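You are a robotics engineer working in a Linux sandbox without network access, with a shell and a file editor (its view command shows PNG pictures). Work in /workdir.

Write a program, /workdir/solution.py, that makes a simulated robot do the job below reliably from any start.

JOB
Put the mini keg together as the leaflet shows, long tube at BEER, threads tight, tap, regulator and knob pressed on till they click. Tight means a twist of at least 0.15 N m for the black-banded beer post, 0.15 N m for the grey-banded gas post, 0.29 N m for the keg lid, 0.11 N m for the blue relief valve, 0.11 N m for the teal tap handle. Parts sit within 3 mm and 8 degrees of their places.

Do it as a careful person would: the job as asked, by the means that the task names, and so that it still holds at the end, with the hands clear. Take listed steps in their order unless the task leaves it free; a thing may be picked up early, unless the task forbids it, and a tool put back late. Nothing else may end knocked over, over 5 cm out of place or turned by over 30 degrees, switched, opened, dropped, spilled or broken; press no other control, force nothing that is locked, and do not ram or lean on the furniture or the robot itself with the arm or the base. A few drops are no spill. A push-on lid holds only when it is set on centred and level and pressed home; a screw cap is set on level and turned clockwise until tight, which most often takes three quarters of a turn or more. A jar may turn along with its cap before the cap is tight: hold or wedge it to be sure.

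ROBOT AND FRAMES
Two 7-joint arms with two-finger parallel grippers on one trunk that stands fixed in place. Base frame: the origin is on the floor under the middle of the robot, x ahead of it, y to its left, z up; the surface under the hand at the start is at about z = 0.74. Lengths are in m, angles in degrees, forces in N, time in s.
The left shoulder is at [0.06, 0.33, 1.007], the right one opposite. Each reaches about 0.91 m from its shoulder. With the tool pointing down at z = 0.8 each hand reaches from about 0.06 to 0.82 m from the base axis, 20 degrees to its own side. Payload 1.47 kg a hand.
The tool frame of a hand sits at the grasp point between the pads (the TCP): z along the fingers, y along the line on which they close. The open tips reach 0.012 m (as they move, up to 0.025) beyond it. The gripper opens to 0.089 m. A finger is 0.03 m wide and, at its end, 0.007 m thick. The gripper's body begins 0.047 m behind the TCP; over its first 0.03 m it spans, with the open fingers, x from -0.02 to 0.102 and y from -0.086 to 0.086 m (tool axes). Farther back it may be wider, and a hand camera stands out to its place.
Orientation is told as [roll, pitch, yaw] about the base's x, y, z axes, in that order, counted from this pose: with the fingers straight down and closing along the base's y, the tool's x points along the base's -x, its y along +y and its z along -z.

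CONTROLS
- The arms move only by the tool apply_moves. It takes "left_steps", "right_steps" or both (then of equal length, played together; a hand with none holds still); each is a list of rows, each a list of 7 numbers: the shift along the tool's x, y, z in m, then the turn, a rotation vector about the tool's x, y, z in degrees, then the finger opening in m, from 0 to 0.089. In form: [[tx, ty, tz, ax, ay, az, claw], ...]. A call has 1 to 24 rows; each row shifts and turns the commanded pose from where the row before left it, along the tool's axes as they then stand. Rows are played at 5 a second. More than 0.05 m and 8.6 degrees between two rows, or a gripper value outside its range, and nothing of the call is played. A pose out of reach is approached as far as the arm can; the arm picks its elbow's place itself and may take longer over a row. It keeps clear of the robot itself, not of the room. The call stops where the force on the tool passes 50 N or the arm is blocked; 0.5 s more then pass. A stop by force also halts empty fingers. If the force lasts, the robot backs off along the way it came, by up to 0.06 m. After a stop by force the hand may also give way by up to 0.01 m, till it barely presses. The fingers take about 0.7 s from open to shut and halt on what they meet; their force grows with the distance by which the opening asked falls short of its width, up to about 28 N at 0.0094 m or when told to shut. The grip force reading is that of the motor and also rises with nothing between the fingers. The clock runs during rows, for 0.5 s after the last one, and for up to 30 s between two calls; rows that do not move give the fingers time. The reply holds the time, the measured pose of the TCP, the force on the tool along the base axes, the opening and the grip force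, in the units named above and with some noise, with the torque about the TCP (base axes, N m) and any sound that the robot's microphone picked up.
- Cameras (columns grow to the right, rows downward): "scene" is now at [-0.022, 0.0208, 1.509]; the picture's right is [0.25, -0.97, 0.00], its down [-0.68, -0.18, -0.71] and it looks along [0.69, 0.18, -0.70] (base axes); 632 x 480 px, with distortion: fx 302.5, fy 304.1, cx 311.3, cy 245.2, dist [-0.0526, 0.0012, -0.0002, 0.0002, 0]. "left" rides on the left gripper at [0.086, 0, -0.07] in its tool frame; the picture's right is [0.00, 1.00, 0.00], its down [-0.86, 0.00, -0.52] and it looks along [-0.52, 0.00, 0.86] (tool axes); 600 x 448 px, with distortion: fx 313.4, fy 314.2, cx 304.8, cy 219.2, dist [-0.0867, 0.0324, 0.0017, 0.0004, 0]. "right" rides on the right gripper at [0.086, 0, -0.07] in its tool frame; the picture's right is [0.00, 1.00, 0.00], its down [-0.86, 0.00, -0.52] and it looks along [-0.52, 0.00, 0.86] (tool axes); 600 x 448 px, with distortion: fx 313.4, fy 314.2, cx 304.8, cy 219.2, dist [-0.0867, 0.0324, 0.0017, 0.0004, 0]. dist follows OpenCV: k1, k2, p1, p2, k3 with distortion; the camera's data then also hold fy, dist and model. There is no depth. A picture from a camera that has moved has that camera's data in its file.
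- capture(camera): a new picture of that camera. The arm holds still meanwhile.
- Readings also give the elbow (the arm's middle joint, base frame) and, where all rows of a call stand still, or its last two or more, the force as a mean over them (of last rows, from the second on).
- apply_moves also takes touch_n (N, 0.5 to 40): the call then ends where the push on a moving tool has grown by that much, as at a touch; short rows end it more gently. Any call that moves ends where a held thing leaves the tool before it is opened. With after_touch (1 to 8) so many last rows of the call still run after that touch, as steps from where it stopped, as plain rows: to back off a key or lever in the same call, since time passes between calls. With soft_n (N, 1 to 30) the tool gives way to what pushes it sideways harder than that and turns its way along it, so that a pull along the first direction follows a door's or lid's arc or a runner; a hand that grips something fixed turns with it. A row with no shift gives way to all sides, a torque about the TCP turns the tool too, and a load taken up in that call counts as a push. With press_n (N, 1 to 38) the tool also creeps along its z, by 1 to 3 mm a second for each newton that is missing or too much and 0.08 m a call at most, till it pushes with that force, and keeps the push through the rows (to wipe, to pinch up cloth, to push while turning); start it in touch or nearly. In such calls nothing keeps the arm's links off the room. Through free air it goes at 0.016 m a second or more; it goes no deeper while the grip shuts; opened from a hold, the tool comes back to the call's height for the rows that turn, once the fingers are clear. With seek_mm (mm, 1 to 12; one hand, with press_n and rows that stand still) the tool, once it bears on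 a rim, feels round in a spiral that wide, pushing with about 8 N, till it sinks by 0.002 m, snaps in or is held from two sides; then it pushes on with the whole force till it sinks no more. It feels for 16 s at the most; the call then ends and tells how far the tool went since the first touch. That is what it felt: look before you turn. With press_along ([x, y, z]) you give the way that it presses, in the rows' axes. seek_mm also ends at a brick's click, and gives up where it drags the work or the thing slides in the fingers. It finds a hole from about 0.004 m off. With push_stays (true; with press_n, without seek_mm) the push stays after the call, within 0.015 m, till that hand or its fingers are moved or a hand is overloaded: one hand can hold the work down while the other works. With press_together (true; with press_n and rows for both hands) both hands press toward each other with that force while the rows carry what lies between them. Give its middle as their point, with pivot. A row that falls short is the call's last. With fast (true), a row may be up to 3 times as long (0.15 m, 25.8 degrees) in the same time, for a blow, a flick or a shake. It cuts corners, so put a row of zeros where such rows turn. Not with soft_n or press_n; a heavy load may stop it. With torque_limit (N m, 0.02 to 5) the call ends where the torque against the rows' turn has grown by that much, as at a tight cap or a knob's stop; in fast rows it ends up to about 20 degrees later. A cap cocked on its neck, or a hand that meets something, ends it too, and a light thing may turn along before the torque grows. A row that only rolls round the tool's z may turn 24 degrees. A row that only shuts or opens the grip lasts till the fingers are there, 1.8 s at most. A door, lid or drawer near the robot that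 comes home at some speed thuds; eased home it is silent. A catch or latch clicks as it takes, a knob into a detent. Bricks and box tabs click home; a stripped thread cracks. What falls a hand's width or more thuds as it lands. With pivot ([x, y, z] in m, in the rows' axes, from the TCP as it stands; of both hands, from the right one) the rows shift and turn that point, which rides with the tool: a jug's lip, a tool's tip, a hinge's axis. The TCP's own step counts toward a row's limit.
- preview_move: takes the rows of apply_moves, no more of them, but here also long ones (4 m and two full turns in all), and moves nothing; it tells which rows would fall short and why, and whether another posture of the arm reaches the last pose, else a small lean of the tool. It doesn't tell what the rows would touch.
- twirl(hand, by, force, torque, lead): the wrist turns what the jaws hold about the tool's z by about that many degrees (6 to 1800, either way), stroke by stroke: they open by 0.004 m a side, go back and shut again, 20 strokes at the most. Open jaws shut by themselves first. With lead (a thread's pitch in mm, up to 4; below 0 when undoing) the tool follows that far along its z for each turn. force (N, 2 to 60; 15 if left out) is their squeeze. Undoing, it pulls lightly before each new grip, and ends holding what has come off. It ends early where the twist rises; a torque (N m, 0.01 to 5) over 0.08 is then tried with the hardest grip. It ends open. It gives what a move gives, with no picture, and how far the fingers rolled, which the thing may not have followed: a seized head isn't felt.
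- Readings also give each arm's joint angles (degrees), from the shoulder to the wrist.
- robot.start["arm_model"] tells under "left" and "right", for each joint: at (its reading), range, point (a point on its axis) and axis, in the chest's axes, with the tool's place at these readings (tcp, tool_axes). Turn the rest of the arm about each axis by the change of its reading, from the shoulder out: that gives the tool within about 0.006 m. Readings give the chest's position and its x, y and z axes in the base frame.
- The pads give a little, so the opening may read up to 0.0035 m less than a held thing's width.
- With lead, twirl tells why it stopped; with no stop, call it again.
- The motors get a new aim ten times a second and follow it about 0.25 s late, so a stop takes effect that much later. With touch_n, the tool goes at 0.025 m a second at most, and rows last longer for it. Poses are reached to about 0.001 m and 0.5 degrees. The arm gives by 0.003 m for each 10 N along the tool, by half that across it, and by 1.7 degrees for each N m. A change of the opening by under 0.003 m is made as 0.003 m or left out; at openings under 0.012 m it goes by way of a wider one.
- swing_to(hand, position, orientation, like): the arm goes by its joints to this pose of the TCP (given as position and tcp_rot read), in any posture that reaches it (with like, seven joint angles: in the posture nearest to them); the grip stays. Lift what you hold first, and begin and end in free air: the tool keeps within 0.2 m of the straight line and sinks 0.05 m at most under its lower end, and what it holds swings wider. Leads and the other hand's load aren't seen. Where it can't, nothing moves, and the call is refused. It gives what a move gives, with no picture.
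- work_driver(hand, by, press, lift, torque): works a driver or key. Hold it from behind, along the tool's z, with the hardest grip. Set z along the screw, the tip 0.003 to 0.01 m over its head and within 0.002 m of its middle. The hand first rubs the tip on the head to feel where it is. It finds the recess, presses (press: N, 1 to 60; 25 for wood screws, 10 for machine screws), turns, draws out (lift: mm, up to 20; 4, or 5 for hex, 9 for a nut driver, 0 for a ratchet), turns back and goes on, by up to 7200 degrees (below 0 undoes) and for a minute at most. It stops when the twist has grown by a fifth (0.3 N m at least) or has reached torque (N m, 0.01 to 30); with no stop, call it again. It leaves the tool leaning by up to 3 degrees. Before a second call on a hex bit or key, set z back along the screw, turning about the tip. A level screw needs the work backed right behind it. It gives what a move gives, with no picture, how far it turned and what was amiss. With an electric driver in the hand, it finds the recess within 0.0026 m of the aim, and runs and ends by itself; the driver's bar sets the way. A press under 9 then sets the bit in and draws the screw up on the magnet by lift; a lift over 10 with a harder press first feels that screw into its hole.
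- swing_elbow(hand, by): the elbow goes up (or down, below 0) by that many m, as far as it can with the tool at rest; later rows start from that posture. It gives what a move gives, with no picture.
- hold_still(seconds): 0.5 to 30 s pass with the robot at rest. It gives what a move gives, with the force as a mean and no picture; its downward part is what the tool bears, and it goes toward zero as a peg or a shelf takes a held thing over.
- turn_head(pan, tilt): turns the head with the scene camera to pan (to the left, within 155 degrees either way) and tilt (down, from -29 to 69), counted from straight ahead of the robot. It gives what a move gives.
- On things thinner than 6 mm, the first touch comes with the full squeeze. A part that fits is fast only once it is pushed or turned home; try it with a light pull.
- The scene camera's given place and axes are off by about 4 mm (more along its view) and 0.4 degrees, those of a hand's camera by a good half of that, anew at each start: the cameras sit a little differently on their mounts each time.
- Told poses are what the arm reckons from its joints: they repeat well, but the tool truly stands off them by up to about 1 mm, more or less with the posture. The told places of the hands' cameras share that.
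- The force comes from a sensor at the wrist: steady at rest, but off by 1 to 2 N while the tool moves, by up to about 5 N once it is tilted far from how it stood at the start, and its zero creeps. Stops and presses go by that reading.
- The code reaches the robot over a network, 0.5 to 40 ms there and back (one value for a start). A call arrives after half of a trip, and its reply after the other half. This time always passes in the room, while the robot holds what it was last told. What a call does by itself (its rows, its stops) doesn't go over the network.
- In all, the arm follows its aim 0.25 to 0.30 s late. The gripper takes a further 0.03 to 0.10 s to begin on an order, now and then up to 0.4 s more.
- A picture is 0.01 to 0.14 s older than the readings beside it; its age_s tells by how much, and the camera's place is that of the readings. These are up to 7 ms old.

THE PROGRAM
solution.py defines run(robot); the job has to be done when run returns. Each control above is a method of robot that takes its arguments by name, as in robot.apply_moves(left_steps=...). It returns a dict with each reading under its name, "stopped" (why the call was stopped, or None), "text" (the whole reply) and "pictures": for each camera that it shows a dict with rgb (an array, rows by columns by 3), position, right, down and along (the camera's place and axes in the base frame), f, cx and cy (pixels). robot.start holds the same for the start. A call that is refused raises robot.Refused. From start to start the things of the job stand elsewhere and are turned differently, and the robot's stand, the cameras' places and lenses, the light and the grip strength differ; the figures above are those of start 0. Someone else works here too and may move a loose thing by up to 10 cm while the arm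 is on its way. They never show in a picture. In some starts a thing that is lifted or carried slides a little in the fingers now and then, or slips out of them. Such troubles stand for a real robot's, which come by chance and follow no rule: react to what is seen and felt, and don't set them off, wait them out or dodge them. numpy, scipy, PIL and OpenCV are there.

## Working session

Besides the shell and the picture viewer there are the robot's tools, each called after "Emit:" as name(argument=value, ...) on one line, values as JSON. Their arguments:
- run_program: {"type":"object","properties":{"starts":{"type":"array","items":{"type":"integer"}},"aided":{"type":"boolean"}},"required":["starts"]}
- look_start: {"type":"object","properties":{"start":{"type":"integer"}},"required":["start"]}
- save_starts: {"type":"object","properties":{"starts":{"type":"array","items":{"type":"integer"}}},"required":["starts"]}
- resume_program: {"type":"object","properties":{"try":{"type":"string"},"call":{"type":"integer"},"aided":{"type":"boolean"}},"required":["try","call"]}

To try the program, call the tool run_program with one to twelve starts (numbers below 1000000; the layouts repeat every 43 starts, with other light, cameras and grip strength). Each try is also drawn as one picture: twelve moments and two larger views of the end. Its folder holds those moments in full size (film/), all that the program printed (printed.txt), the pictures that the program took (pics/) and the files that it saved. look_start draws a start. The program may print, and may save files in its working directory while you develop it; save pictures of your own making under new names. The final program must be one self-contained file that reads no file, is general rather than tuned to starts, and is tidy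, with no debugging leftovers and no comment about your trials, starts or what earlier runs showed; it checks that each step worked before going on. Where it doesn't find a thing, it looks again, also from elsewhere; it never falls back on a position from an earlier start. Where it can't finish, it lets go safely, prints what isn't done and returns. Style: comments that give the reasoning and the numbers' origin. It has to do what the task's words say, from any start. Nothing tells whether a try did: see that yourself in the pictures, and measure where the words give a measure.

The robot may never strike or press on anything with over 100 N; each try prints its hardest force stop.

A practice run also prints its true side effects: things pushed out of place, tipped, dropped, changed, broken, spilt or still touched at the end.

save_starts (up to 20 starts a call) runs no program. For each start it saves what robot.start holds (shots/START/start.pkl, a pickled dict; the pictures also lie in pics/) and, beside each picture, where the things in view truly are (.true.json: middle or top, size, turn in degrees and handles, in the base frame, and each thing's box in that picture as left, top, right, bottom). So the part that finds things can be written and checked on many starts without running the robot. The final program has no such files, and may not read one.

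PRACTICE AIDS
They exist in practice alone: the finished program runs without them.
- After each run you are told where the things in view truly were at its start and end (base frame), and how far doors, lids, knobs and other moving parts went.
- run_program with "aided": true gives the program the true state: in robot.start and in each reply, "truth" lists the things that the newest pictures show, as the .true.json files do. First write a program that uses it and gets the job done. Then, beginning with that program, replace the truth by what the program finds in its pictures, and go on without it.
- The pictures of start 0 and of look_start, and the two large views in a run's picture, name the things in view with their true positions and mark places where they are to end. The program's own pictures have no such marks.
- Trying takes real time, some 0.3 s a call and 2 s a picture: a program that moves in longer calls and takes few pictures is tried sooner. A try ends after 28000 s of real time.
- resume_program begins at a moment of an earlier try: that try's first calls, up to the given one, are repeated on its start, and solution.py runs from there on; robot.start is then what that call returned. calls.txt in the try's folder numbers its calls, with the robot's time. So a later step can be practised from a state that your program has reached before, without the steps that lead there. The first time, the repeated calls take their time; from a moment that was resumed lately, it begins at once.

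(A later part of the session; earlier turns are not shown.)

Emit:
run_program(starts=[97,98,99,100,101,102,103,104], aided=true)

```text
start 97: the program ran to its end; ended at 1683 s after 992 calls; force stops 0; side effects: none; picture: runs/041_start97/film.png
truly, at the start (base frame, m): long dip tube middle [0.733, 0.426, 0.82], turned -92.0 degrees; poppet middle [0.73, 0.33, 0.772], turned -92.0 degrees; short dip tube middle [0.691, 0.23, 0.759], turned -124.0 degrees; poppet middle [0.728, 0.282, 0.772], turned -92.0 degrees; lid gasket middle [0.473, 0.409, 0.743], turned -120.0 degrees; black-banded beer post middle [0.582, 0.335, 0.76], turned -144.0 degrees; black beer tap middle [0.722, -0.079, 0.772], turned 71.0 degrees; grey-banded gas post middle [0.548, 0.255, 0.76], turned -123.0 degrees; grey gas regulator middle [0.791, -0.17, 0.772], turned 1.0 degrees; keg lid middle [0.872, -0.21, 0.749], turned -14.0 degrees; blue relief valve middle [0.445, 0.046, 0.75], turned 141.0 degrees; teal tap handle middle [0.472, -0.132, 0.767], turned -146.0 degrees; yellow pressure knob middle [0.473, -0.255, 0.747], turned 136.0 degrees; valve rest middle [0.62, -0.17, 0.745], turned -90.0 degrees; mini keg middle [0.65, 0.1, 0.843], turned -90.0 degrees; worn washer middle [0.51, -0.4, 0.744], turned -90.0 degrees
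truly, at the end (base frame, m): lid gasket middle [0.699, 0.078, 0.903], turned -111.0 degrees; black-banded beer post middle [0.651, 0.032, 0.92], turned -132.0 degrees; black beer tap middle [0.634, 0.031, 0.959], turned -88.0 degrees; grey-banded gas post middle [0.65, 0.168, 0.92], turned -107.0 degrees; grey gas regulator middle [0.646, 0.168, 0.958], turned -89.0 degrees; keg lid middle [0.65, 0.1, 0.915], turned 76.0 degrees; blue relief valve middle [0.65, 0.1, 0.929], turned 172.0 degrees; teal tap handle middle [0.651, 0.032, 1.006], turned -68.0 degrees; yellow pressure knob middle [0.481, -0.1, 0.747], turned 97.0 degrees; blue gas hose middle [0.495, 0.609, 0.744]; blue hose plug middle [0.461, 0.699, 0.748], turned 0.0 degrees; knurled bonnet middle [0.51, -0.5, 0.75], turned 90.0 degrees; blue hose plug middle [0.529, 0.699, 0.748], turned 0.0 degrees; worn washer middle [0.51, -0.4, 0.744], turned -90.0 degrees; red hose plug middle [0.576, 0.699, 0.748], turned 0.0 degrees; red gas hose middle [0.61, 0.609, 0.744]
t330 DROP gasket off [ 0.033 -0.023]
t330 gasket: dropped
t356 LYING gasket [0.685, 0.08, 0.912] 19 MISSED
t383 LYING gasket [0.685, 0.08, 0.912] 19 MISSED
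t409 gasket: the fingers shut to 0 mm
t438 LYING gasket [0.684, 0.074, 0.912] 18 MISSED
t464 LYING gasket [0.684, 0.074, 0.912] 18 MISSED
t488 gasket: the fingers shut to 0 mm
t514 LYING gasket [0.687, 0.073, 0.911] 18 MISSED
t543 LYING gasket [0.687, 0.073, 0.911] 18 MISSED
t567 gasket: the fingers shut to 0 mm
t594 LYING gasket [0.687, 0.074, 0.911] 18 MISSED
t620 LYING gasket [0.687, 0.074, 0.911] 18 MISSED
t650 gasket: the fingers shut to 0 mm
t677 LYING gasket [0.69, 0.077, 0.911] 18 MISSED
t704 LYING gasket [0.69, 0.077, 0.911] 18 MISSED
t732 gasket: the fingers shut to 0 mm
t762 MISSED gasket [ 0.046 -0.026  0.9  ]
t787 MISSED gasket [ 0.046 -0.026  0.9  ]
t813 gasket: the fingers shut to 0 mm
t819 FAILED gasket dev stop
t926 DROP valve [0.45 0.05 0.96]
t926 valve: dropped
t955 LYING valve [0.497, 0.167, 0.75] 180 MISSED
t1074 OK valve 160s
t1090 DROP tap [ 0.71 -0.07  0.82]
t1090 tap: dropped
t1178 OK tap 105s
t1363 DROP knob [ 0.47 -0.25  1.06]
t1363 knob: dropped
t1389 LYING knob [0.515, -0.228, 0.747] 180 MISSED
t1430 knob: it is no longer where it was
t1457 LYING knob [0.473, 0.21, 0.747] 180 MISSED
t1470 knob: it is no longer where it was
t1495 LYING knob [0.473, 0.21, 0.747] 180 MISSED
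t1547 LYING knob [0.481, -0.1, 0.747] 180 MISSED
t1564 knob: the fingers shut to 0 mm
t1592 LYING knob [0.473, -0.106, 0.747] 180 MISSED
t1646 LYING knob [0.481, 0.22, 0.747] 180 MISSED
t1676 FAILED knob dev stop
real 2603 cpu 245

start 98: the program ran to its end; ended at 1514 s after 863 calls; force stops 0; side effects: none; picture: runs/041_start98/film.png
truly, at the start (base frame, m): long dip tube middle [0.561, 0.327, 0.82], turned -57.0 degrees; poppet middle [0.612, 0.246, 0.772], turned -57.0 degrees; short dip tube middle [0.692, 0.088, 0.759], turned -67.0 degrees; poppet middle [0.638, 0.206, 0.772], turned -57.0 degrees; lid gasket middle [0.381, 0.193, 0.743], turned 115.0 degrees; black-banded beer post middle [0.371, 0.01, 0.76], turned 3.0 degrees; black beer tap middle [0.723, -0.23, 0.772], turned 117.0 degrees; grey-banded gas post middle [0.411, 0.066, 0.76], turned 129.0 degrees; grey gas regulator middle [0.704, -0.343, 0.772], turned 65.0 degrees; keg lid middle [0.38, -0.106, 0.749], turned -93.0 degrees; blue relief valve middle [0.591, -0.216, 0.75], turned -135.0 degrees; teal tap handle middle [0.464, -0.255, 0.767], turned 51.0 degrees; yellow pressure knob middle [0.512, -0.189, 0.747], turned -176.0 degrees; mini keg middle [0.55, 0.0, 0.843], turned -90.0 degrees; valve rest middle [0.52, -0.27, 0.745], turned -90.0 degrees; tube stand middle [0.599, 0.267, 0.754], turned -57.0 degrees
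truly, at the end (base frame, m): lid gasket middle [0.552, 0.082, 0.903], turned 16.0 degrees; black-banded beer post middle [0.553, -0.033, 0.92], turned 37.0 degrees; black beer tap middle [0.538, -0.028, 0.959], turned -106.0 degrees; grey-banded gas post middle [0.591, 0.098, 0.92], turned -6.0 degrees; grey gas regulator middle [0.587, 0.099, 0.958], turned -104.0 degrees; keg lid middle [0.572, 0.033, 0.915], turned -88.0 degrees; blue relief valve middle [0.572, 0.033, 0.929], turned -107.0 degrees; teal tap handle middle [0.553, -0.033, 1.006], turned 58.0 degrees; yellow pressure knob middle [0.591, 0.098, 0.986], turned 89.0 degrees; blue hose plug middle [0.361, 0.599, 0.748], turned 0.0 degrees; knurled bonnet middle [0.41, -0.6, 0.75], turned 90.0 degrees; blue hose plug middle [0.429, 0.599, 0.748], turned 0.0 degrees; blue gas hose middle [0.395, 0.509, 0.744]; worn washer middle [0.41, -0.5, 0.744], turned -90.0 degrees; red hose plug middle [0.476, 0.599, 0.748], turned 0.0 degrees; new washer middle [0.51, -0.5, 0.756], turned -90.0 degrees
t354 DROP gasket off [-0.023  0.042]
t354 gasket: dropped
t382 LYING gasket [0.524, 0.048, 0.922] 43 MISSED
t407 LYING gasket [0.524, 0.048, 0.922] 43 MISSED
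t431 gasket: it is no longer where it was
t457 LYING gasket [0.524, 0.048, 0.922] 43 MISSED
t483 LYING gasket [0.524, 0.048, 0.922] 43 MISSED
t503 gasket: it is no longer where it was
t530 LYING gasket [0.524, 0.048, 0.922] 43 MISSED
t557 LYING gasket [0.524, 0.048, 0.922] 43 MISSED
t570 no plan gasket [-0.026  0.05   0.91 ]
t596 gasket: it is no longer where it was
t624 LYING gasket [0.551, 0.063, 0.917] 32 MISSED
t649 LYING gasket [0.551, 0.063, 0.917] 32 MISSED
t662 no plan gasket [-0.023  0.049  0.91 ]
t684 no plan gasket [0.003 0.053 0.91 ]
t705 no plan gasket [0.025 0.053 0.91 ]
t730 gasket: it is no longer where it was
t761 LYING gasket [0.498, 0.068, 0.912] 20 MISSED
t788 LYING gasket [0.498, 0.068, 0.912] 20 MISSED
t803 no plan gasket [-0.019  0.049  0.91 ]
t834 gasket: it is no longer where it was
t859 LYING gasket [0.527, 0.075, 0.912] 20 MISSED
t884 LYING gasket [0.527, 0.075, 0.912] 20 MISSED
t897 no plan gasket [-0.016  0.05   0.91 ]
t927 gasket: it is no longer where it was
t931 FAILED gasket dev stop
t1036 DROP valve [ 0.58 -0.14  1.01]
t1036 valve: dropped
t1061 LYING valve [0.583, -0.133, 0.75] 37 MISSED
t1074 BAD CONFIRM valve
t1207 OK valve 183s
t1223 DROP tap [ 0.71 -0.24  1.01]
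t1223 tap: dropped
t1251 LYING tap [0.608, -0.235, 0.75] 99 found
t1323 OK tap 115s
t1438 DROP knob [ 0.53 -0.11  1.09]
t1438 knob: dropped
t1510 OK knob 85s
real 2374 cpu 236

start 99: the program ran to its end; ended at 2240 s after 1323 calls; force stops 0; side effects: mk beer head on the floor; mk beer head was dropped, not set down; picture: runs/041_start99/film.png
truly, at the start (base frame, m): long dip tube middle [0.634, 0.339, 0.82], turned -83.0 degrees; poppet middle [0.645, 0.244, 0.772], turned -83.0 degrees; short dip tube middle [0.768, 0.207, 0.759], turned -12.0 degrees; poppet middle [0.651, 0.196, 0.772], turned -83.0 degrees; lid gasket middle [0.468, -0.107, 0.743], turned 24.0 degrees; black-banded beer post middle [0.464, 0.253, 0.76], turned 95.0 degrees; black beer tap middle [0.761, -0.069, 0.772], turned -107.0 degrees; grey-banded gas post middle [0.572, 0.35, 0.76], turned -1.0 degrees; grey gas regulator middle [0.636, -0.167, 0.772], turned -63.0 degrees; keg lid middle [0.757, 0.009, 0.749], turned -92.0 degrees; blue relief valve middle [0.694, -0.122, 0.75], turned 98.0 degrees; teal tap handle middle [0.445, 0.09, 0.767], turned 25.0 degrees; yellow pressure knob middle [0.429, -0.207, 0.747], turned 122.0 degrees; mini keg middle [0.6, 0.05, 0.843], turned -90.0 degrees; valve rest middle [0.57, -0.22, 0.745], turned -90.0 degrees
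truly, at the end (base frame, m): short dip tube middle [0.537, 0.113, 0.911], turned 139.0 degrees; lid gasket middle [0.562, 0.048, 0.903], turned -39.0 degrees; black-banded beer post middle [0.569, -0.02, 0.92], turned 131.0 degrees; black beer tap middle [0.176, -0.057, 0.056], turned 28.0 degrees; grey-banded gas post middle [0.572, 0.349, 0.76], turned 0.0 degrees; grey gas regulator middle [0.636, -0.167, 0.772], turned -63.0 degrees; keg lid middle [0.563, 0.048, 0.915], turned -61.0 degrees; teal tap handle middle [0.445, 0.09, 0.767], turned 25.0 degrees; yellow pressure knob middle [0.429, -0.207, 0.747], turned 122.0 degrees; blue hose plug middle [0.411, 0.649, 0.748], turned 0.0 degrees; knurled bonnet middle [0.46, -0.55, 0.75], turned 90.0 degrees; blue gas hose middle [0.445, 0.559, 0.744]; blue hose plug middle [0.479, 0.649, 0.748], turned 0.0 degrees; worn washer middle [0.46, -0.45, 0.744], turned -90.0 degrees; red hose plug middle [0.526, 0.649, 0.748], turned 0.0 degrees; red gas hose middle [0.56, 0.559, 0.744]
 ] 19
t652 NOT SEEN short tube
t652 FAILED short tube dev stop
t684 SKIP poppet
t684 SKIP gas post
t774 gasket: the fingers shut to 0 mm
t858 gasket: the fingers shut to 0 mm
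t947 DROP gasket off [0.022 0.012]
t947 gasket: dropped
t953 NOT SEEN gasket
t974 LYING gasket [0.606, 0.044, 0.913] 21 MISSED
t1001 LYING gasket [0.606, 0.044, 0.913] 21 MISSED
t1089 OK gasket 325s
t1089 no plan lid [ 0.17 -0.02  0.74]
t1089 lid: no hand gets at it
t1186 lid: it is no longer where it was
t1258 lid: it is no longer where it was
t1322 no plan lid [ 0.172 -0.021  0.74 ]
t1459 DROP valve [ 0.65 -0.07  1.01]
t1459 valve: dropped
t1484 LYING valve [0.697, 0.041, 0.75] 180 MISSED
t1484 no plan valve [ 0.134 -0.009  0.74 ]
t1484 valve: no hand gets at it
t1517 LYING valve [0.697, 0.041, 0.75] 180 found
t1541 LYING valve [0.697, 0.041, 0.75] 180 found
t1553 no plan valve [ 0.121 -0.005  0.751]
t1553 valve: no hand gets at it
t1582 LYING valve [0.697, 0.041, 0.75] 180 found
t1608 LYING valve [0.697, 0.041, 0.75] 180 found
t1619 no plan valve [0.137 0.005 0.751]
t1619 valve: no hand gets at it
t1650 LYING valve [0.697, 0.041, 0.75] 180 found
t1676 LYING valve [0.697, 0.041, 0.75] 180 found
t1687 no plan valve [ 0.131 -0.02   0.751]
t1687 valve: no hand gets at it
t1717 LYING valve [0.697, 0.041, 0.75] 180 MISSED
t1742 LYING valve [0.697, 0.041, 0.75] 180 MISSED
t1754 no plan valve [ 0.134 -0.007  0.74 ]
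t1754 valve: no hand gets at it
t1784 LYING valve [0.697, 0.041, 0.75] 180 found
t1810 LYING valve [0.697, 0.041, 0.75] 180 MISSED
t1824 no plan valve [ 0.133 -0.007  0.74 ]
t1824 valve: no hand gets at it
t1835 FAILED valve dev stop
t1854 DROP tap [ 0.67 -0.05  1.02]
t1854 tap: dropped
t1880 LYING tap [0.704, -0.045, 0.75] 99 found
t1905 tap: the tap slipped out
t1929 LYING tap [0.176, -0.057, 0.056] 98 MISSED
t1953 LYING tap [0.176, -0.057, 0.056] 98 MISSED
t1965 tap: it was not found
t1997 LYING tap [0.176, -0.057, 0.056] 98 MISSED
t2021 LYING tap [0.176, -0.057, 0.056] 98 MISSED
t2031 tap: it was not found
t2062 LYING tap [0.176, -0.057, 0.056] 98 MISSED
t2086 LYING tap [0.176, -0.057, 0.056] 98 MISSED
t2096 tap: it was not found
t2128 LYING tap [0.176, -0.057, 0.056] 98 MISSED
t2151 LYING tap [0.176, -0.057, 0.056] 98 MISSED
t2162 tap: it was not found
t2192 LYING tap [0.176, -0.057, 0.056] 98 MISSED
t2215 LYING tap [0.176, -0.057, 0.056] 98 MISSED
t2225 tap: it was not found
t2233 FAILED tap dev stop
t2236 SKIP regulator
t2236 SKIP handle
t2236 SKIP knob
real 3519 cpu 588

start 100: the program ran to its end; ended at 1829 s after 1036 calls; force stops 0; side effects: none; picture: runs/041_start100/film.png
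truly, at the start (base frame, m): long dip tube middle [0.588, 0.328, 0.82], turned -83.0 degrees; poppet middle [0.598, 0.232, 0.772], turned -83.0 degrees; short dip tube middle [0.692, 0.116, 0.759], turned -83.0 degrees; poppet middle [0.604, 0.184, 0.772], turned -83.0 degrees; lid gasket middle [0.341, 0.116, 0.743], turned -62.0 degrees; black-banded beer post middle [0.717, 0.289, 0.76], turned -95.0 degrees; black beer tap middle [0.637, -0.17, 0.772], turned 125.0 degrees; grey-banded gas post middle [0.479, 0.225, 0.76], turned -138.0 degrees; grey gas regulator middle [0.67, -0.253, 0.772], turned -4.0 degrees; keg lid middle [0.588, -0.286, 0.749], turned -3.0 degrees; blue relief valve middle [0.401, -0.086, 0.75], turned 3.0 degrees; teal tap handle middle [0.521, -0.216, 0.767], turned -141.0 degrees; yellow pressure knob middle [0.411, -0.217, 0.747], turned 26.0 degrees; mini keg middle [0.55, 0.0, 0.843], turned -90.0 degrees; tube stand middle [0.596, 0.256, 0.754], turned -83.0 degrees; valve rest middle [0.52, -0.27, 0.745], turned -90.0 degrees
truly, at the end (base frame, m): lid gasket middle [0.543, 0.092, 0.907], turned -160.0 degrees; black-banded beer post middle [0.528, -0.043, 0.92], turned -114.0 degrees; black beer tap middle [0.512, -0.041, 0.959], turned -98.0 degrees; grey-banded gas post middle [0.544, 0.092, 0.92], turned -116.0 degrees; grey gas regulator middle [0.539, 0.093, 0.958], turned -102.0 degrees; keg lid middle [0.536, 0.025, 0.915], turned -7.0 degrees; blue relief valve middle [0.536, 0.025, 0.929], turned 146.0 degrees; teal tap handle middle [0.528, -0.043, 1.006], turned -131.0 degrees; yellow pressure knob middle [0.544, 0.092, 0.986], turned -32.0 degrees; blue hose plug middle [0.361, 0.598, 0.748], turned 0.0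 degrees; knurled bonnet middle [0.41, -0.6, 0.75], turned 90.0 degrees; blue hose plug middle [0.429, 0.598, 0.748], turned 0.0 degrees; blue gas hose middle [0.395, 0.509, 0.744]; worn washer middle [0.41, -0.5, 0.744], turned -90.0 degrees; red hose plug middle [0.476, 0.598, 0.748], turned 0.0 degrees; new washer middle [0.51, -0.5, 0.756], turned -90.0 degrees
t368 DROP gasket off [0.009 0.044]
t368 gasket: dropped
t397 LYING gasket [0.554, 0.047, 0.924] 51 MISSED
t426 LYING gasket [0.554, 0.047, 0.924] 51 MISSED
t442 no plan gasket [0.007 0.061 0.91 ]
t471 gasket: it is no longer where it was
t499 LYING gasket [0.595, 0.052, 0.924] 51 MISSED
t527 LYING gasket [0.595, 0.052, 0.924] 51 MISSED
t543 no plan gasket [0.01 0.06 0.91]
t571 gasket: it is no longer where it was
t601 LYING gasket [0.562, 0.077, 0.924] 51 MISSED
t629 LYING gasket [0.562, 0.077, 0.924] 51 MISSED
t646 no plan gasket [0.01  0.061 0.91 ]
t668 no plan gasket [0.02  0.064 0.91 ]
t696 gasket: it is no longer where it was
t724 LYING gasket [0.545, 0.081, 0.924] 52 MISSED
t751 LYING gasket [0.545, 0.081, 0.924] 52 MISSED
t768 no plan gasket [0.011 0.064 0.91 ]
t768 gasket: no hand gets at it
t799 LYING gasket [0.545, 0.081, 0.924] 52 MISSED
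t826 LYING gasket [0.545, 0.081, 0.924] 52 MISSED
t841 no plan gasket [0.012 0.064 0.91 ]
t841 gasket: no hand gets at it
t875 LYING gasket [0.545, 0.081, 0.924] 52 MISSED
t903 LYING gasket [0.545, 0.081, 0.924] 52 MISSED
t919 no plan gasket [0.011 0.064 0.91 ]
t919 gasket: no hand gets at it
t927 FAILED gasket dev stop
t939 lid: it is no longer where it was
t1076 DROP valve [ 0.42 -0.07  0.99]
t1076 valve: dropped
t1102 LYING valve [0.389, -0.036, 0.75] 180 MISSED
t1160 valve: the valve slipped out
t1187 LYING valve [0.386, 0.178, 0.75] 180 MISSED
t1231 valve: the valve slipped out
t1256 LYING valve [0.399, 0.218, 0.75] 180 MISSED
t1298 valve: it could not be fetched
t1327 LYING valve [0.399, 0.218, 0.75] 180 found
t1359 BAD CONFIRM valve
t1459 OK valve 400s
t1476 DROP tap [ 0.61 -0.16  1.01]
t1476 tap: dropped
t1500 LYING tap [0.599, -0.093, 0.75] 99 found
t1556 LYING tap [0.38, 0.264, 0.75] 98 found
t1582 LYING tap [0.38, 0.264, 0.75] 98 found
t1653 OK tap 193s
t1768 DROP knob [ 0.41 -0.22  0.88]
t1768 knob: dropped
t1825 OK knob 67s
real 2882 cpu 318

start 101: the program ran to its end; ended at 1469 s after 885 calls; force stops 0; side effects: none; picture: runs/041_start101/film.png
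truly, at the start (base frame, m): long dip tube middle [0.608, 0.373, 0.82], turned -89.0 degrees; poppet middle [0.609, 0.277, 0.772], turned -89.0 degrees; short dip tube middle [0.694, 0.148, 0.759], turned 174.0 degrees; poppet middle [0.61, 0.229, 0.772], turned -89.0 degrees; lid gasket middle [0.396, 0.005, 0.743], turned -10.0 degrees; black-banded beer post middle [0.605, -0.09, 0.76], turned 0.0 degrees; black beer tap middle [0.543, -0.104, 0.772], turned -173.0 degrees; grey-banded gas post middle [0.532, 0.357, 0.76], turned -22.0 degrees; grey gas regulator middle [0.58, -0.247, 0.772], turned -90.0 degrees; keg lid middle [0.409, -0.3, 0.749], turned 149.0 degrees; blue relief valve middle [0.404, -0.093, 0.75], turned 113.0 degrees; teal tap handle middle [0.624, -0.344, 0.767], turned 22.0 degrees; yellow pressure knob middle [0.398, -0.204, 0.747], turned 81.0 degrees; mini keg middle [0.55, 0.05, 0.843], turned -90.0 degrees; tube stand middle [0.609, 0.301, 0.754], turned -89.0 degrees; valve rest middle [0.52, -0.22, 0.745], turned -90.0 degrees
truly, at the end (base frame, m): lid gasket middle [0.551, 0.05, 0.903], turned -105.0 degrees; black-banded beer post middle [0.55, -0.019, 0.92], turned 100.0 degrees; black beer tap middle [0.534, -0.018, 0.959], turned -90.0 degrees; grey-banded gas post middle [0.55, 0.117, 0.92], turned 73.0 degrees; grey gas regulator middle [0.546, 0.118, 0.958], turned -98.0 degrees; keg lid middle [0.55, 0.049, 0.915], turned -135.0 degrees; blue relief valve middle [0.541, 0.029, 0.934], turned 107.0 degrees; teal tap handle middle [0.55, -0.019, 1.006], turned -147.0 degrees; yellow pressure knob middle [0.55, 0.117, 0.986], turned -167.0 degrees; blue hose plug middle [0.361, 0.649, 0.748], turned 0.0 degrees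; knurled bonnet middle [0.41, -0.55, 0.75], turned 90.0 degrees; blue gas hose middle [0.395, 0.559, 0.744]; blue hose plug middle [0.429, 0.649, 0.748], turned 0.0 degrees; red hose plug middle [0.476, 0.649, 0.748], turned 0.0 degrees; worn washer middle [0.41, -0.45, 0.744], turned -90.0 degrees; red gas hose middle [0.51, 0.559, 0.744]
t350 DROP gasket off [ 0.023 -0.02 ]
t350 gasket: dropped
t355 NOT SEEN gasket
t378 LYING gasket [0.572, 0.032, 0.913] 21 MISSED
t404 LYING gasket [0.572, 0.032, 0.913] 21 MISSED
t480 gasket: the gasket slipped out
t508 LYING gasket [0.499, 0.038, 0.903] 180 MISSED
t533 LYING gasket [0.499, 0.038, 0.903] 180 MISSED
t591 LYING gasket [0.46, 0.334, 0.743] 180 MISSED
t621 OK gasket 287s
t717 DROP valve [0.54 0.02 0.99]
t717 valve: dropped
t721 NOT HOME valve [ -9.3 -20.4   6. ] 0
t721 NOT SEEN valve
t742 MISSED valve [-0.009 -0.02   0.924]
t767 MISSED valve [-0.009 -0.02   0.924]
t777 valve: it was not found
t783 NOT HOME valve [ -9.1 -20.3   6. ] 0
t783 NOT SEEN valve
t806 MISSED valve [-0.009 -0.02   0.924]
t831 MISSED valve [-0.009 -0.02   0.924]
t840 valve: it was not found
t847 NOT HOME valve [ -9.1 -20.6   6. ] 0
t847 NOT SEEN valve
t868 MISSED valve [-0.009 -0.021  0.924]
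t893 MISSED valve [-0.009 -0.021  0.924]
t903 valve: it was not found
t909 NOT HOME valve [ -9.1 -20.7   6. ] 0
t909 NOT SEEN valve
t933 MISSED valve [-0.009 -0.021  0.924]
t958 MISSED valve [-0.009 -0.021  0.924]
t967 valve: it was not found
t974 NOT HOME valve [ -9.1 -20.7   6. ] 0
t974 NOT SEEN valve
t996 MISSED valve [-0.009 -0.021  0.924]
t1022 MISSED valve [-0.009 -0.021  0.924]
t1031 valve: it was not found
t1037 NOT HOME valve [ -9.3 -20.6   6. ] 0
t1037 NOT SEEN valve
t1060 MISSED valve [-0.009 -0.021  0.924]
t1085 MISSED valve [-0.009 -0.021  0.924]
t1095 valve: it was not found
t1101 NOT HOME valve [ -9.1 -20.7   6. ] 0
t1101 NOT SEEN valve
t1101 FAILED valve dev stop
t1117 DROP tap [ 0.54 -0.11  1.02]
t1117 tap: dropped
t1144 LYING tap [0.423, -0.056, 0.75] 99 found
t1232 OK tap 127s
t1269 BAD CONFIRM handle
t1348 DROP knob [ 0.4  -0.2   0.91]
t1348 knob: dropped
t1373 LYING knob [0.371, -0.156, 0.747] 180 MISSED
t1465 OK knob 128s
real 2232 cpu 221

start 102: the program ran to its end; ended at 1396 s after 808 calls; force stops 0; side effects: none; picture: runs/041_start102/film.png
truly, at the start (base frame, m): long dip tube middle [0.637, 0.359, 0.82], turned -98.0 degrees; poppet middle [0.624, 0.263, 0.772], turned -98.0 degrees; short dip tube middle [0.669, 0.294, 0.759], turned -53.0 degrees; poppet middle [0.618, 0.216, 0.772], turned -98.0 degrees; lid gasket middle [0.397, 0.281, 0.743], turned -41.0 degrees; black-banded beer post middle [0.407, 0.008, 0.76], turned -155.0 degrees; black beer tap middle [0.518, -0.106, 0.772], turned 2.0 degrees; grey-banded gas post middle [0.72, 0.446, 0.76], turned -76.0 degrees; grey gas regulator middle [0.632, -0.187, 0.772], turned 68.0 degrees; keg lid middle [0.465, -0.329, 0.749], turned 40.0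 degrees; blue relief valve middle [0.723, -0.127, 0.75], turned -96.0 degrees; teal tap handle middle [0.613, -0.245, 0.767], turned -180.0 degrees; yellow pressure knob middle [0.434, -0.192, 0.747], turned -99.0 degrees; blue hose plug middle [0.361, 0.648, 0.748], turned 0.0 degrees; blue gas hose middle [0.395, 0.559, 0.744]; blue hose plug middle [0.429, 0.648, 0.748], turned 0.0 degrees
truly, at the end (base frame, m): lid gasket middle [0.548, 0.055, 0.903], turned 66.0 degrees; black-banded beer post middle [0.549, -0.013, 0.92], turned 60.0 degrees; black beer tap middle [0.533, -0.014, 0.959], turned -89.0 degrees; grey-banded gas post middle [0.545, 0.123, 0.92], turned -45.0 degrees; grey gas regulator middle [0.541, 0.122, 0.958], turned -88.0 degrees; keg lid middle [0.547, 0.055, 0.915], turned -72.0 degrees; blue relief valve middle [0.759, -0.15, 0.75], turned -109.0 degrees; teal tap handle middle [0.549, -0.013, 1.006], turned -167.0 degrees; yellow pressure knob middle [0.545, 0.123, 0.986], turned -95.0 degrees; knurled bonnet middle [0.41, -0.55, 0.75], turned 90.0 degrees; blue hose plug middle [0.361, 0.648, 0.748], turned 0.0 degrees; blue gas hose middle [0.395, 0.559, 0.744]; blue hose plug middle [0.429, 0.648, 0.748], turned 0.0 degrees; worn washer middle [0.41, -0.45, 0.744], turned -90.0 degrees; red hose plug middle [0.476, 0.648, 0.748], turned 0.0 degrees; red gas hose middle [0.51, 0.559, 0.744]
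t388 DROP gasket off [-0.017 -0.028]
t388 gasket: dropped
t415 LYING gasket [0.531, 0.028, 0.913] 21 MISSED
t441 LYING gasket [0.531, 0.028, 0.913] 21 MISSED
t519 gasket: the gasket slipped out
t541 NOT SEEN gasket
t543 NOT HOME gasket [-10.3   5.9  -4. ] 24
t564 LYING gasket [0.537, 0.061, 0.914] 24 MISSED
t590 LYING gasket [0.537, 0.061, 0.914] 24 MISSED
t675 OK gasket 303s
t782 DROP valve [ 0.72 -0.13  0.92]
t782 valve: dropped
t808 LYING valve [0.759, -0.15, 0.75] 180 MISSED
t808 no plan valve [ 0.209 -0.206  0.74 ]
t808 valve: no hand gets at it
t845 LYING valve [0.759, -0.15, 0.75] 180 found
t845 no plan valve [ 0.222 -0.201  0.751]
t845 valve: no hand gets at it
t883 LYING valve [0.759, -0.15, 0.75] 180 MISSED
t908 LYING valve [0.759, -0.15, 0.75] 180 MISSED
t919 no plan valve [ 0.209 -0.206  0.74 ]
t919 valve: no hand gets at it
t952 LYING valve [0.759, -0.15, 0.75] 180 found
t978 LYING valve [0.759, -0.15, 0.75] 180 found
t988 no plan valve [ 0.197 -0.21   0.751]
t988 valve: no hand gets at it
t1020 LYING valve [0.759, -0.15, 0.75] 180 found
t1046 LYING valve [0.759, -0.15, 0.75] 180 MISSED
t1057 no plan valve [ 0.21  -0.205  0.74 ]
t1057 valve: no hand gets at it
t1088 LYING valve [0.759, -0.15, 0.75] 180 found
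t1113 LYING valve [0.759, -0.15, 0.75] 180 MISSED
t1124 no plan valve [ 0.21  -0.206  0.74 ]
t1124 valve: no hand gets at it
t1136 FAILED valve dev stop
t1150 DROP tap [ 0.52 -0.09  0.92]
t1150 tap: dropped
t1221 OK tap 82s
t1340 DROP knob [ 0.46 -0.1   1.08]
t1340 knob: dropped
t1392 OK knob 65s
real 2175 cpu 240

start 103: the program ran to its end; ended at 1624 s after 970 calls; force stops 0; side effects: none; picture: runs/041_start103/film.png
truly, at the start (base frame, m): long dip tube middle [0.619, 0.391, 0.82], turned -110.0 degrees; poppet middle [0.585, 0.301, 0.772], turned -110.0 degrees; short dip tube middle [0.728, 0.313, 0.759], turned 26.0 degrees; poppet middle [0.568, 0.256, 0.772], turned -110.0 degrees; lid gasket middle [0.463, 0.287, 0.743], turned 52.0 degrees; black-banded beer post middle [0.352, 0.216, 0.76], turned -91.0 degrees; black beer tap middle [0.549, -0.059, 0.772], turned 164.0 degrees; grey-banded gas post middle [0.727, 0.168, 0.76], turned 55.0 degrees; grey gas regulator middle [0.633, -0.181, 0.772], turned -25.0 degrees; keg lid middle [0.715, 0.014, 0.749], turned -124.0 degrees; blue relief valve middle [0.445, -0.09, 0.75], turned -79.0 degrees; teal tap handle middle [0.386, -0.167, 0.767], turned 34.0 degrees; yellow pressure knob middle [0.467, -0.254, 0.747], turned 50.0 degrees; mini keg middle [0.55, 0.1, 0.843], turned -90.0 degrees; valve rest middle [0.52, -0.17, 0.745], turned -90.0 degrees; tube stand middle [0.593, 0.323, 0.754], turned -110.0 degrees
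truly, at the end (base frame, m): poppet middle [0.514, 0.035, 0.921], turned 175.0 degrees; lid gasket middle [0.512, 0.172, 0.907], turned 78.0 degrees; black-banded beer post middle [0.514, 0.034, 0.92], turned -33.0 degrees; black beer tap middle [0.601, -0.162, 0.75], turned 110.0 degrees; grey-banded gas post middle [0.514, 0.17, 0.92], turned 6.0 degrees; grey gas regulator middle [0.509, 0.17, 0.958], turned -82.0 degrees; keg lid middle [0.514, 0.102, 0.915], turned 85.0 degrees; blue relief valve middle [0.514, 0.102, 0.929], turned -14.0 degrees; teal tap handle middle [0.386, -0.167, 0.767], turned 34.0 degrees; yellow pressure knob middle [0.514, 0.17, 0.986], turned 56.0 degrees; blue gas hose middle [0.395, 0.609, 0.744]; knurled bonnet middle [0.41, -0.5, 0.75], turned 90.0 degrees; blue hose plug middle [0.361, 0.698, 0.748], turned 0.0 degrees; blue hose plug middle [0.429, 0.698, 0.748], turned 0.0 degrees; red hose plug middle [0.476, 0.698, 0.748], turned 0.0 degrees; red gas hose middle [0.51, 0.609, 0.744]
et: dropped
t379 LYING gasket [0.559, 0.152, 0.924] 51 MISSED
t405 LYING gasket [0.559, 0.152, 0.924] 51 MISSED
t420 no plan gasket [0.007 0.06  0.91 ]
t446 gasket: it is no longer where it was
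t474 LYING gasket [0.536, 0.156, 0.924] 51 MISSED
t501 LYING gasket [0.536, 0.156, 0.924] 51 MISSED
t516 no plan gasket [0.007 0.061 0.91 ]
t539 gasket: it is no longer where it was
t566 LYING gasket [0.523, 0.156, 0.924] 51 MISSED
t592 LYING gasket [0.523, 0.156, 0.924] 51 MISSED
t607 no plan gasket [0.007 0.062 0.91 ]
t607 gasket: no hand gets at it
t638 LYING gasket [0.523, 0.156, 0.924] 51 MISSED
t664 LYING gasket [0.523, 0.156, 0.924] 51 MISSED
t678 no plan gasket [0.007 0.06  0.91 ]
t678 gasket: no hand gets at it
t709 LYING gasket [0.523, 0.156, 0.924] 51 MISSED
t736 LYING gasket [0.523, 0.156, 0.924] 51 MISSED
t752 no plan gasket [0.008 0.061 0.91 ]
t752 gasket: no hand gets at it
t783 LYING gasket [0.523, 0.156, 0.924] 51 MISSED
t810 LYING gasket [0.523, 0.156, 0.924] 51 MISSED
t824 no plan gasket [0.007 0.061 0.91 ]
t824 gasket: no hand gets at it
t833 FAILED gasket dev stop
t942 DROP valve [ 0.45 -0.05  0.99]
t942 valve: dropped
t966 LYING valve [0.446, -0.067, 0.75] 37 MISSED
t974 BAD CONFIRM valve
t1082 OK valve 152s
t1100 DROP tap [ 0.54 -0.07  1.01]
t1100 tap: dropped
t1125 LYING tap [0.601, -0.162, 0.75] 99 found
t1125 MISSED regulator [ 0.122 -0.28   0.74 ]
t1151 LYING tap [0.601, -0.162, 0.75] 99 MISSED
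t1162 tap: it was not found
t1193 LYING tap [0.601, -0.162, 0.75] 99 found
t1193 MISSED regulator [ 0.122 -0.281  0.74 ]
t1218 LYING tap [0.601, -0.162, 0.75] 99 MISSED
t1228 tap: it was not found
t1257 LYING tap [0.601, -0.162, 0.75] 99 found
t1257 MISSED regulator [ 0.122 -0.281  0.74 ]
t1283 LYING tap [0.601, -0.162, 0.75] 99 MISSED
t1294 tap: it was not found
t1326 LYING tap [0.601, -0.162, 0.75] 99 found
t1326 MISSED regulator [ 0.122 -0.281  0.74 ]
t1350 LYING tap [0.601, -0.162, 0.75] 99 MISSED
t1360 tap: it was not found
t1390 LYING tap [0.601, -0.162, 0.75] 99 found
t1390 MISSED regulator [ 0.121 -0.28   0.74 ]
t1414 LYING tap [0.601, -0.162, 0.75] 99 MISSED
t1425 tap: it was not found
t1456 LYING tap [0.601, -0.162, 0.75] 99 found
t1456 MISSED regulator [ 0.122 -0.281  0.74 ]
t1481 LYING tap [0.601, -0.162, 0.75] 99 MISSED
t1492 tap: it was not found
t1503 FAILED tap dev stop
t1514 BAD CONFIRM regulator
t1522 BAD CONFIRM regulator
t1554 SKIP handle
t1567 DROP knob [ 0.47 -0.18  1.09]
t1567 knob: dropped
t1620 OK knob 66s
real 2607 cpu 332

start 104: the program ran to its end; ended at 1152 s after 666 calls; force stops 0; side effects: none; picture: runs/041_start104/film.png
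truly, at the start (base frame, m): long dip tube middle [0.617, 0.272, 0.82], turned -86.0 degrees; poppet middle [0.624, 0.176, 0.772], turned -86.0 degrees; short dip tube middle [0.701, 0.109, 0.759], turned -76.0 degrees; poppet middle [0.627, 0.128, 0.772], turned -86.0 degrees; lid gasket middle [0.386, 0.062, 0.743], turned 78.0 degrees; black-banded beer post middle [0.5, 0.124, 0.76], turned -180.0 degrees; black beer tap middle [0.601, -0.195, 0.772], turned 79.0 degrees; grey-banded gas post middle [0.439, 0.319, 0.76], turned -66.0 degrees; grey gas regulator middle [0.717, -0.301, 0.772], turned -46.0 degrees; blue relief valve middle [0.749, -0.14, 0.75], turned 21.0 degrees; teal tap handle middle [0.563, -0.256, 0.767], turned 66.0 degrees; yellow pressure knob middle [0.444, -0.208, 0.747], turned -66.0 degrees; mini keg middle [0.55, -0.05, 0.843], turned -90.0 degrees; valve rest middle [0.52, -0.32, 0.745], turned -90.0 degrees; tube stand middle [0.622, 0.2, 0.754], turned -86.0 degrees
truly, at the end (base frame, m): lid gasket middle [0.528, -0.048, 0.903], turned 109.0 degrees; black-banded beer post middle [0.528, -0.115, 0.92], turned -166.0 degrees; black beer tap middle [0.512, -0.117, 0.959], turned -84.0 degrees; grey-banded gas post middle [0.529, 0.021, 0.92], turned 11.0 degrees; grey gas regulator middle [0.524, 0.02, 0.958], turned -87.0 degrees; keg lid middle [0.528, -0.047, 0.915], turned -77.0 degrees; blue relief valve middle [0.528, -0.047, 0.929], turned -173.0 degrees; teal tap handle middle [0.528, -0.115, 1.006], turned 80.0 degrees; yellow pressure knob middle [0.529, 0.021, 0.986], turned -51.0 degrees; blue hose plug middle [0.361, 0.549, 0.748], turned 0.0 degrees; blue hose plug middle [0.429, 0.549, 0.748], turned 0.0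 degrees; knurled bonnet middle [0.41, -0.65, 0.75], turned 90.0 degrees; worn washer middle [0.41, -0.55, 0.744], turned -90.0 degrees; red hose plug middle [0.476, 0.549, 0.748], turned 0.0 degrees; blue gas hose middle [0.395, 0.459, 0.744]; new washer middle [0.51, -0.55, 0.756], turned -90.0 degrees
t344 DROP gasket off [-0.009  0.005]
t344 gasket: dropped
t349 NOT SEEN gasket
t372 LYING gasket [0.537, -0.04, 0.914] 24 MISSED
t397 LYING gasket [0.537, -0.04, 0.914] 24 MISSED
t486 OK gasket 157s
t486 no plan lid [ 0.148 -0.004  0.74 ]
t622 DROP valve [ 0.74 -0.14  1.01]
t622 valve: dropped
t649 LYING valve [0.682, -0.127, 0.75] 180 MISSED
t722 valve: the arm was stopped on its way
t767 LYING valve [0.381, 0.207, 0.75] 90 found
t792 LYING valve [0.381, 0.207, 0.75] 90 MISSED
t804 BAD CONFIRM valve
t903 OK valve 294s
t920 DROP tap [ 0.59 -0.19  0.96]
t920 tap: dropped
t986 OK tap 83s
t1093 DROP knob [ 0.44 -0.21  0.96]
t1093 knob: dropped
t1148 OK knob 66s
real 1880 cpu 138
```

```bash
cd /workdir; grep -n '!!' runs/041_start99/log.txt | head -50 | cut -c1-150; awk '/== plan short tube/{f=1} f{print; n++} n>48{exit}' runs/041_start99/log.txt | cut -c1-200
```

```text
68:!! short tube: the short tube slipped out
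93:!! LYING short tube [0.692, 0.117, 0.745] 85 found
95:!! no plan short tube [0.085 0.084 0.744]
138:!! LYING short tube [0.432, 0.348, 0.745] 85 found
244:!! NOT HOME short tube [-8.9 -2.9 20. ] 19
246:!! NOT SEEN short tube
265:!! MISSED gas post [-0.013  0.321  0.74 ]
272:!! BAD CONFIRM short tube
275:!! short tube: the fingers shut to 19 mm
282:!! NOT HOME short tube [-8.4 -3.  20. ] 19
284:!! NOT SEEN short tube
321:!! MISSED beer post [-0.12   0.224  0.74 ]
328:!! short tube: the fingers shut to 20 mm
335:!! NOT HOME short tube [-8.4 -3.2 20. ] 19
337:!! NOT SEEN short tube
379:!! short tube: it was not found
387:!! NOT HOME short tube [-8.6 -3.2 20. ] 19
389:!! NOT SEEN short tube
431:!! short tube: it was not found
438:!! NOT HOME short tube [-8.3 -3.  20. ] 19
440:!! NOT SEEN short tube
441:!! FAILED short tube dev stop
472:!! SKIP poppet
473:!! SKIP gas post
532:!! gasket: the fingers shut to 0 mm
587:!! gasket: the fingers shut to 0 mm
647:!! DROP gasket off [0.022 0.012]
648:!! gasket: dropped
657:!! NOT SEEN gasket
675:!! LYING gasket [0.606, 0.044, 0.913] 21 MISSED
694:!! LYING gasket [0.606, 0.044, 0.913] 21 MISSED
753:!! OK gasket 325s
754:!! no plan lid [ 0.17 -0.02  0.74]
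755:!! lid: no hand gets at it
819:!! lid: it is no longer where it was
869:!! lid: it is no longer where it was
915:!! no plan lid [ 0.172 -0.021  0.74 ]
1018:!! DROP valve [ 0.65 -0.07  1.01]
1019:!! valve: dropped
1043:!! LYING valve [0.697, 0.041, 0.75] 180 MISSED
1045:!! no plan valve [ 0.134 -0.009  0.74 ]
1046:!! valve: no hand gets at it
1070:!! LYING valve [0.697, 0.041, 0.75] 180 found
1089:!! LYING valve [0.697, 0.041, 0.75] 180 found
1094:!! no plan valve [ 0.121 -0.005  0.751]
1095:!! valve: no hand gets at it
1119:!! LYING valve [0.697, 0.041, 0.75] 180 found
1140:!! LYING valve [0.697, 0.041, 0.75] 180 found
1145:!! no plan valve [0.137 0.005 0.751]
1146:!! valve: no hand gets at it
== plan short tube left cost 2.9 tilt -10 width 14 pick [  0.768    0.2077   0.7982 195.     -10.    ] place [  0.6002   0.1189   0.9407 337.5    -10.    ]
#52 t107.9 l fly n16 fast=1.0 0.7688 0.2073 0.8342 h-165.1 t-9.9 F0.5,0.4,0.7  g28.1/0 q3=-15 q7=-158 
#53   pic 019 approach short tube
      confirm err [ 0.1 -0.   0. ] nose None moved 1.0
#54 t110.6 l descend n10 touch_=5.0 0.7687 0.2069 0.7981 h-165.1 t-9.9 F0.5,0.1,1.0  g28.1/0 q3=-14 q7=-158 
#55 t111.7 l grasp n1  0.7686 0.2069 0.7980 h-165.1 t-9.9 F0.4,0.2,0.9  g13.7/25 q3=-14 q7=-158 
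#56 t112.7 l rise n2  0.7688 0.2065 0.8337 h-165.1 t-9.9 F0.7,0.3,0.7  g13.2/25 q3=-17 q7=-159 
#57 t116.1 l fly n24  0.6830 0.1697 1.0110 h-99.2 t-10.1 F-0.1,-0.5,0.8  g0.0/20 q3=-30 q7=-89 row 15: the held thing left the tool heard: thud
!! short tube: the short tube slipped out
#58 t117.0 l let_go n1  0.6832 0.1695 1.0112 h-99.3 t-10.0 F0.5,-0.5,1.3  g12.0/0 q3=-29 q7=-89 
#59 t118.3 l rise n3  0.6831 0.1692 1.0508 h-99.3 t-10.0 F-0.3,-0.7,0.7  g12.0/0 q3=-28 q7=-89 
#60 t120.9 l fly n10 fast=1.0 0.5390 0.0506 1.0353 h0.2 t20.1 F0.8,1.1,1.2  g0.0/20 q3=-34 q7=40 
#61   pic 020 view_keg short tube
      keg [0.5999 0.0509 0.3499] err [-0.1  0.9] yaw -90.0
      CHECK short tube None 0
#62 t123.9 l fly n7 fast=1.0 0.6752 0.1812 1.0228 h-0.0 t21.7 F0.8,1.0,1.0  g0.0/21 q3=-42 q7=8 
#63   pic 021 sweep short tube
#64 t125.3 l swing_elbow n0 by=0.3 0.6750 0.1812 1.0227 h0.0 t21.8 F0.7,1.6,1.1  g0.0/21 q3=-15 q7=16 
#65 t127.0 l fly n6 fast=1.0 0.6552 0.3904 1.0224 h0.0 t22.3 F1.2,1.2,1.0  g0.0/20 q3=-20 q7=-11 
#66   pic 022 sweep short tube
#67 t128.7 l fly n5 fast=1.0 0.5158 0.3911 1.0221 h0.1 t22.1 F1.0,1.2,1.3  g0.0/20 q3=-18 q7=-4 
#68   pic 023 sweep short tube
#69 t130.7 l fly n6 fast=1.0 0.4845 0.1503 1.0233 h-0.0 t22.1 F1.1,1.3,0.9  g0.0/20 q3=9 q7=31 
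#70   pic 024 sweep short tube
#71 t133.7 l fly n12 fast=1.0 0.3397 0.5803 1.1008 h30.1 t-0.0 F-0.1,-0.5,0.0  g0.0/21 q3=-30 q7=-0 
#72 t137.1 r fly n14 fast=1.0 0.6778 -0.0815 1.0225 h-0.4 t22.0 F-0.2,0.1,0.2  g0.0/18 q3=16 q7=35 
#73   pic 025 sweep short tube
#74 t138.8 r fly n5 fast=1.0 0.6550 -0.2887 1.0235 h0.0 t22.2 F-0.2,0.1,0.2  g0.0/18 q3=12 q7=7 
#75   pic 026 sweep short tube
#76 t140.4 r fly n5 fast=1.0 0.5145 -0.2884 1.0234 h-0.0 t22.0 F-0.1,0.2,0.3  g0.0/18 q3=11 q7=4 
#77   pic 027 sweep short tube
#78 t142.2 r fly n6 fast=1.0 0.4847 -0.0484 1.0228 h0.0 t22.0 F-0.1,0.1,0.2  g0.0/18 q3=37 q7=43 
#79   pic 028 sweep short tube
!! LYING short tube [0.692, 0.117, 0.745] 85 found
stock [('short tube', [0.685, 0.135, 0.744], 85), ('poppet', [0.651, 0.197, 0.76], 0), ('poppet', [0.645, 0.246, 0.76], 0), ('beer post', [0.463, 0.252, 0.74], 0), ('gas post', [0.572, 0.349, 0.74], 0
!! no plan short tube [0.085 0.084 0.744]
#80 t160.2 r fly n7 fast=1.0 0.5998 0.0504 0.9666 h-29.2 t-0.1 F-0.2,0.3,0.3  g60.5/0 q3=34 q7=75 
#81 t162.7 r descend n10 touch_=5.0 0.6001 0.0510 0.9306 h-29.2 t-0.1 F-0.1,0.1,0.2  g60.0/0 q3=33 q7=75 
#82 t164.2 r grasp n1  0.5997 0.0506 0.9308 h-29.4 t0.2 F-1.2,-2.6,1.4  g46.3/26 q3=33 q7=76 
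#83 t165.5 r make_room n4  0.5997 0.0506 0.9308 h-29.5 t0.1 F1.3,-1.2,-12.1  g46.3/25 q3=33 q7=76 
#84 t168.3 r make_room n11  0.5809 0.0234 0.9371 h-28.9 t0.1 F2.6,6.8,-8.6  g46.1/24 q3=37 q7=75 
#85 t170.0 r make_room n6  0.5823 0.0280 0.9352 h-29.0 t0.4 F4.6,6.6,-3.8  g46.1/24 q3=37 q7=76 
#86 t171.6 r release n1  0.5823 0.0281 0.9361 h-29.0 t0.5 F-0.3,0.1,-0.1  g55.9/0 q3=37 q7=76 
#87 t172.5 r rise n2  0.5809 0.0232 0.9658 h-29.0 t0.1 F-0.2,0.1,-0.2  g55.9/0 q3=37 q7=75 
#88 t174.3 r fly n6 fast=1.0 0.5200 0.0234 1.0343 h-0.1 t20.0 F-0.3,-0.1,0.0  g0.0/21 q3=42 q7=55 
#89   pic 029 view_keg short tube
      keg [0.5836 0.0289 4.8499] err [-0.4 -0.1] yaw -85.0
== plan short tube left cost 18.2 tilt 45 width 0 pick [  0.6943   0.1249   0.7695 282.8245  45.    ] place [  0.4337   0.3571   0.7695 255.      45.    ]
#90 t177.6 r swing_elbow n0 by=0.3 0.5202 0.0232 1.0346 h-0.1 t20.0 F-0.2,0.0,0.1  g0.0/20 q3=42 q7=55 
```

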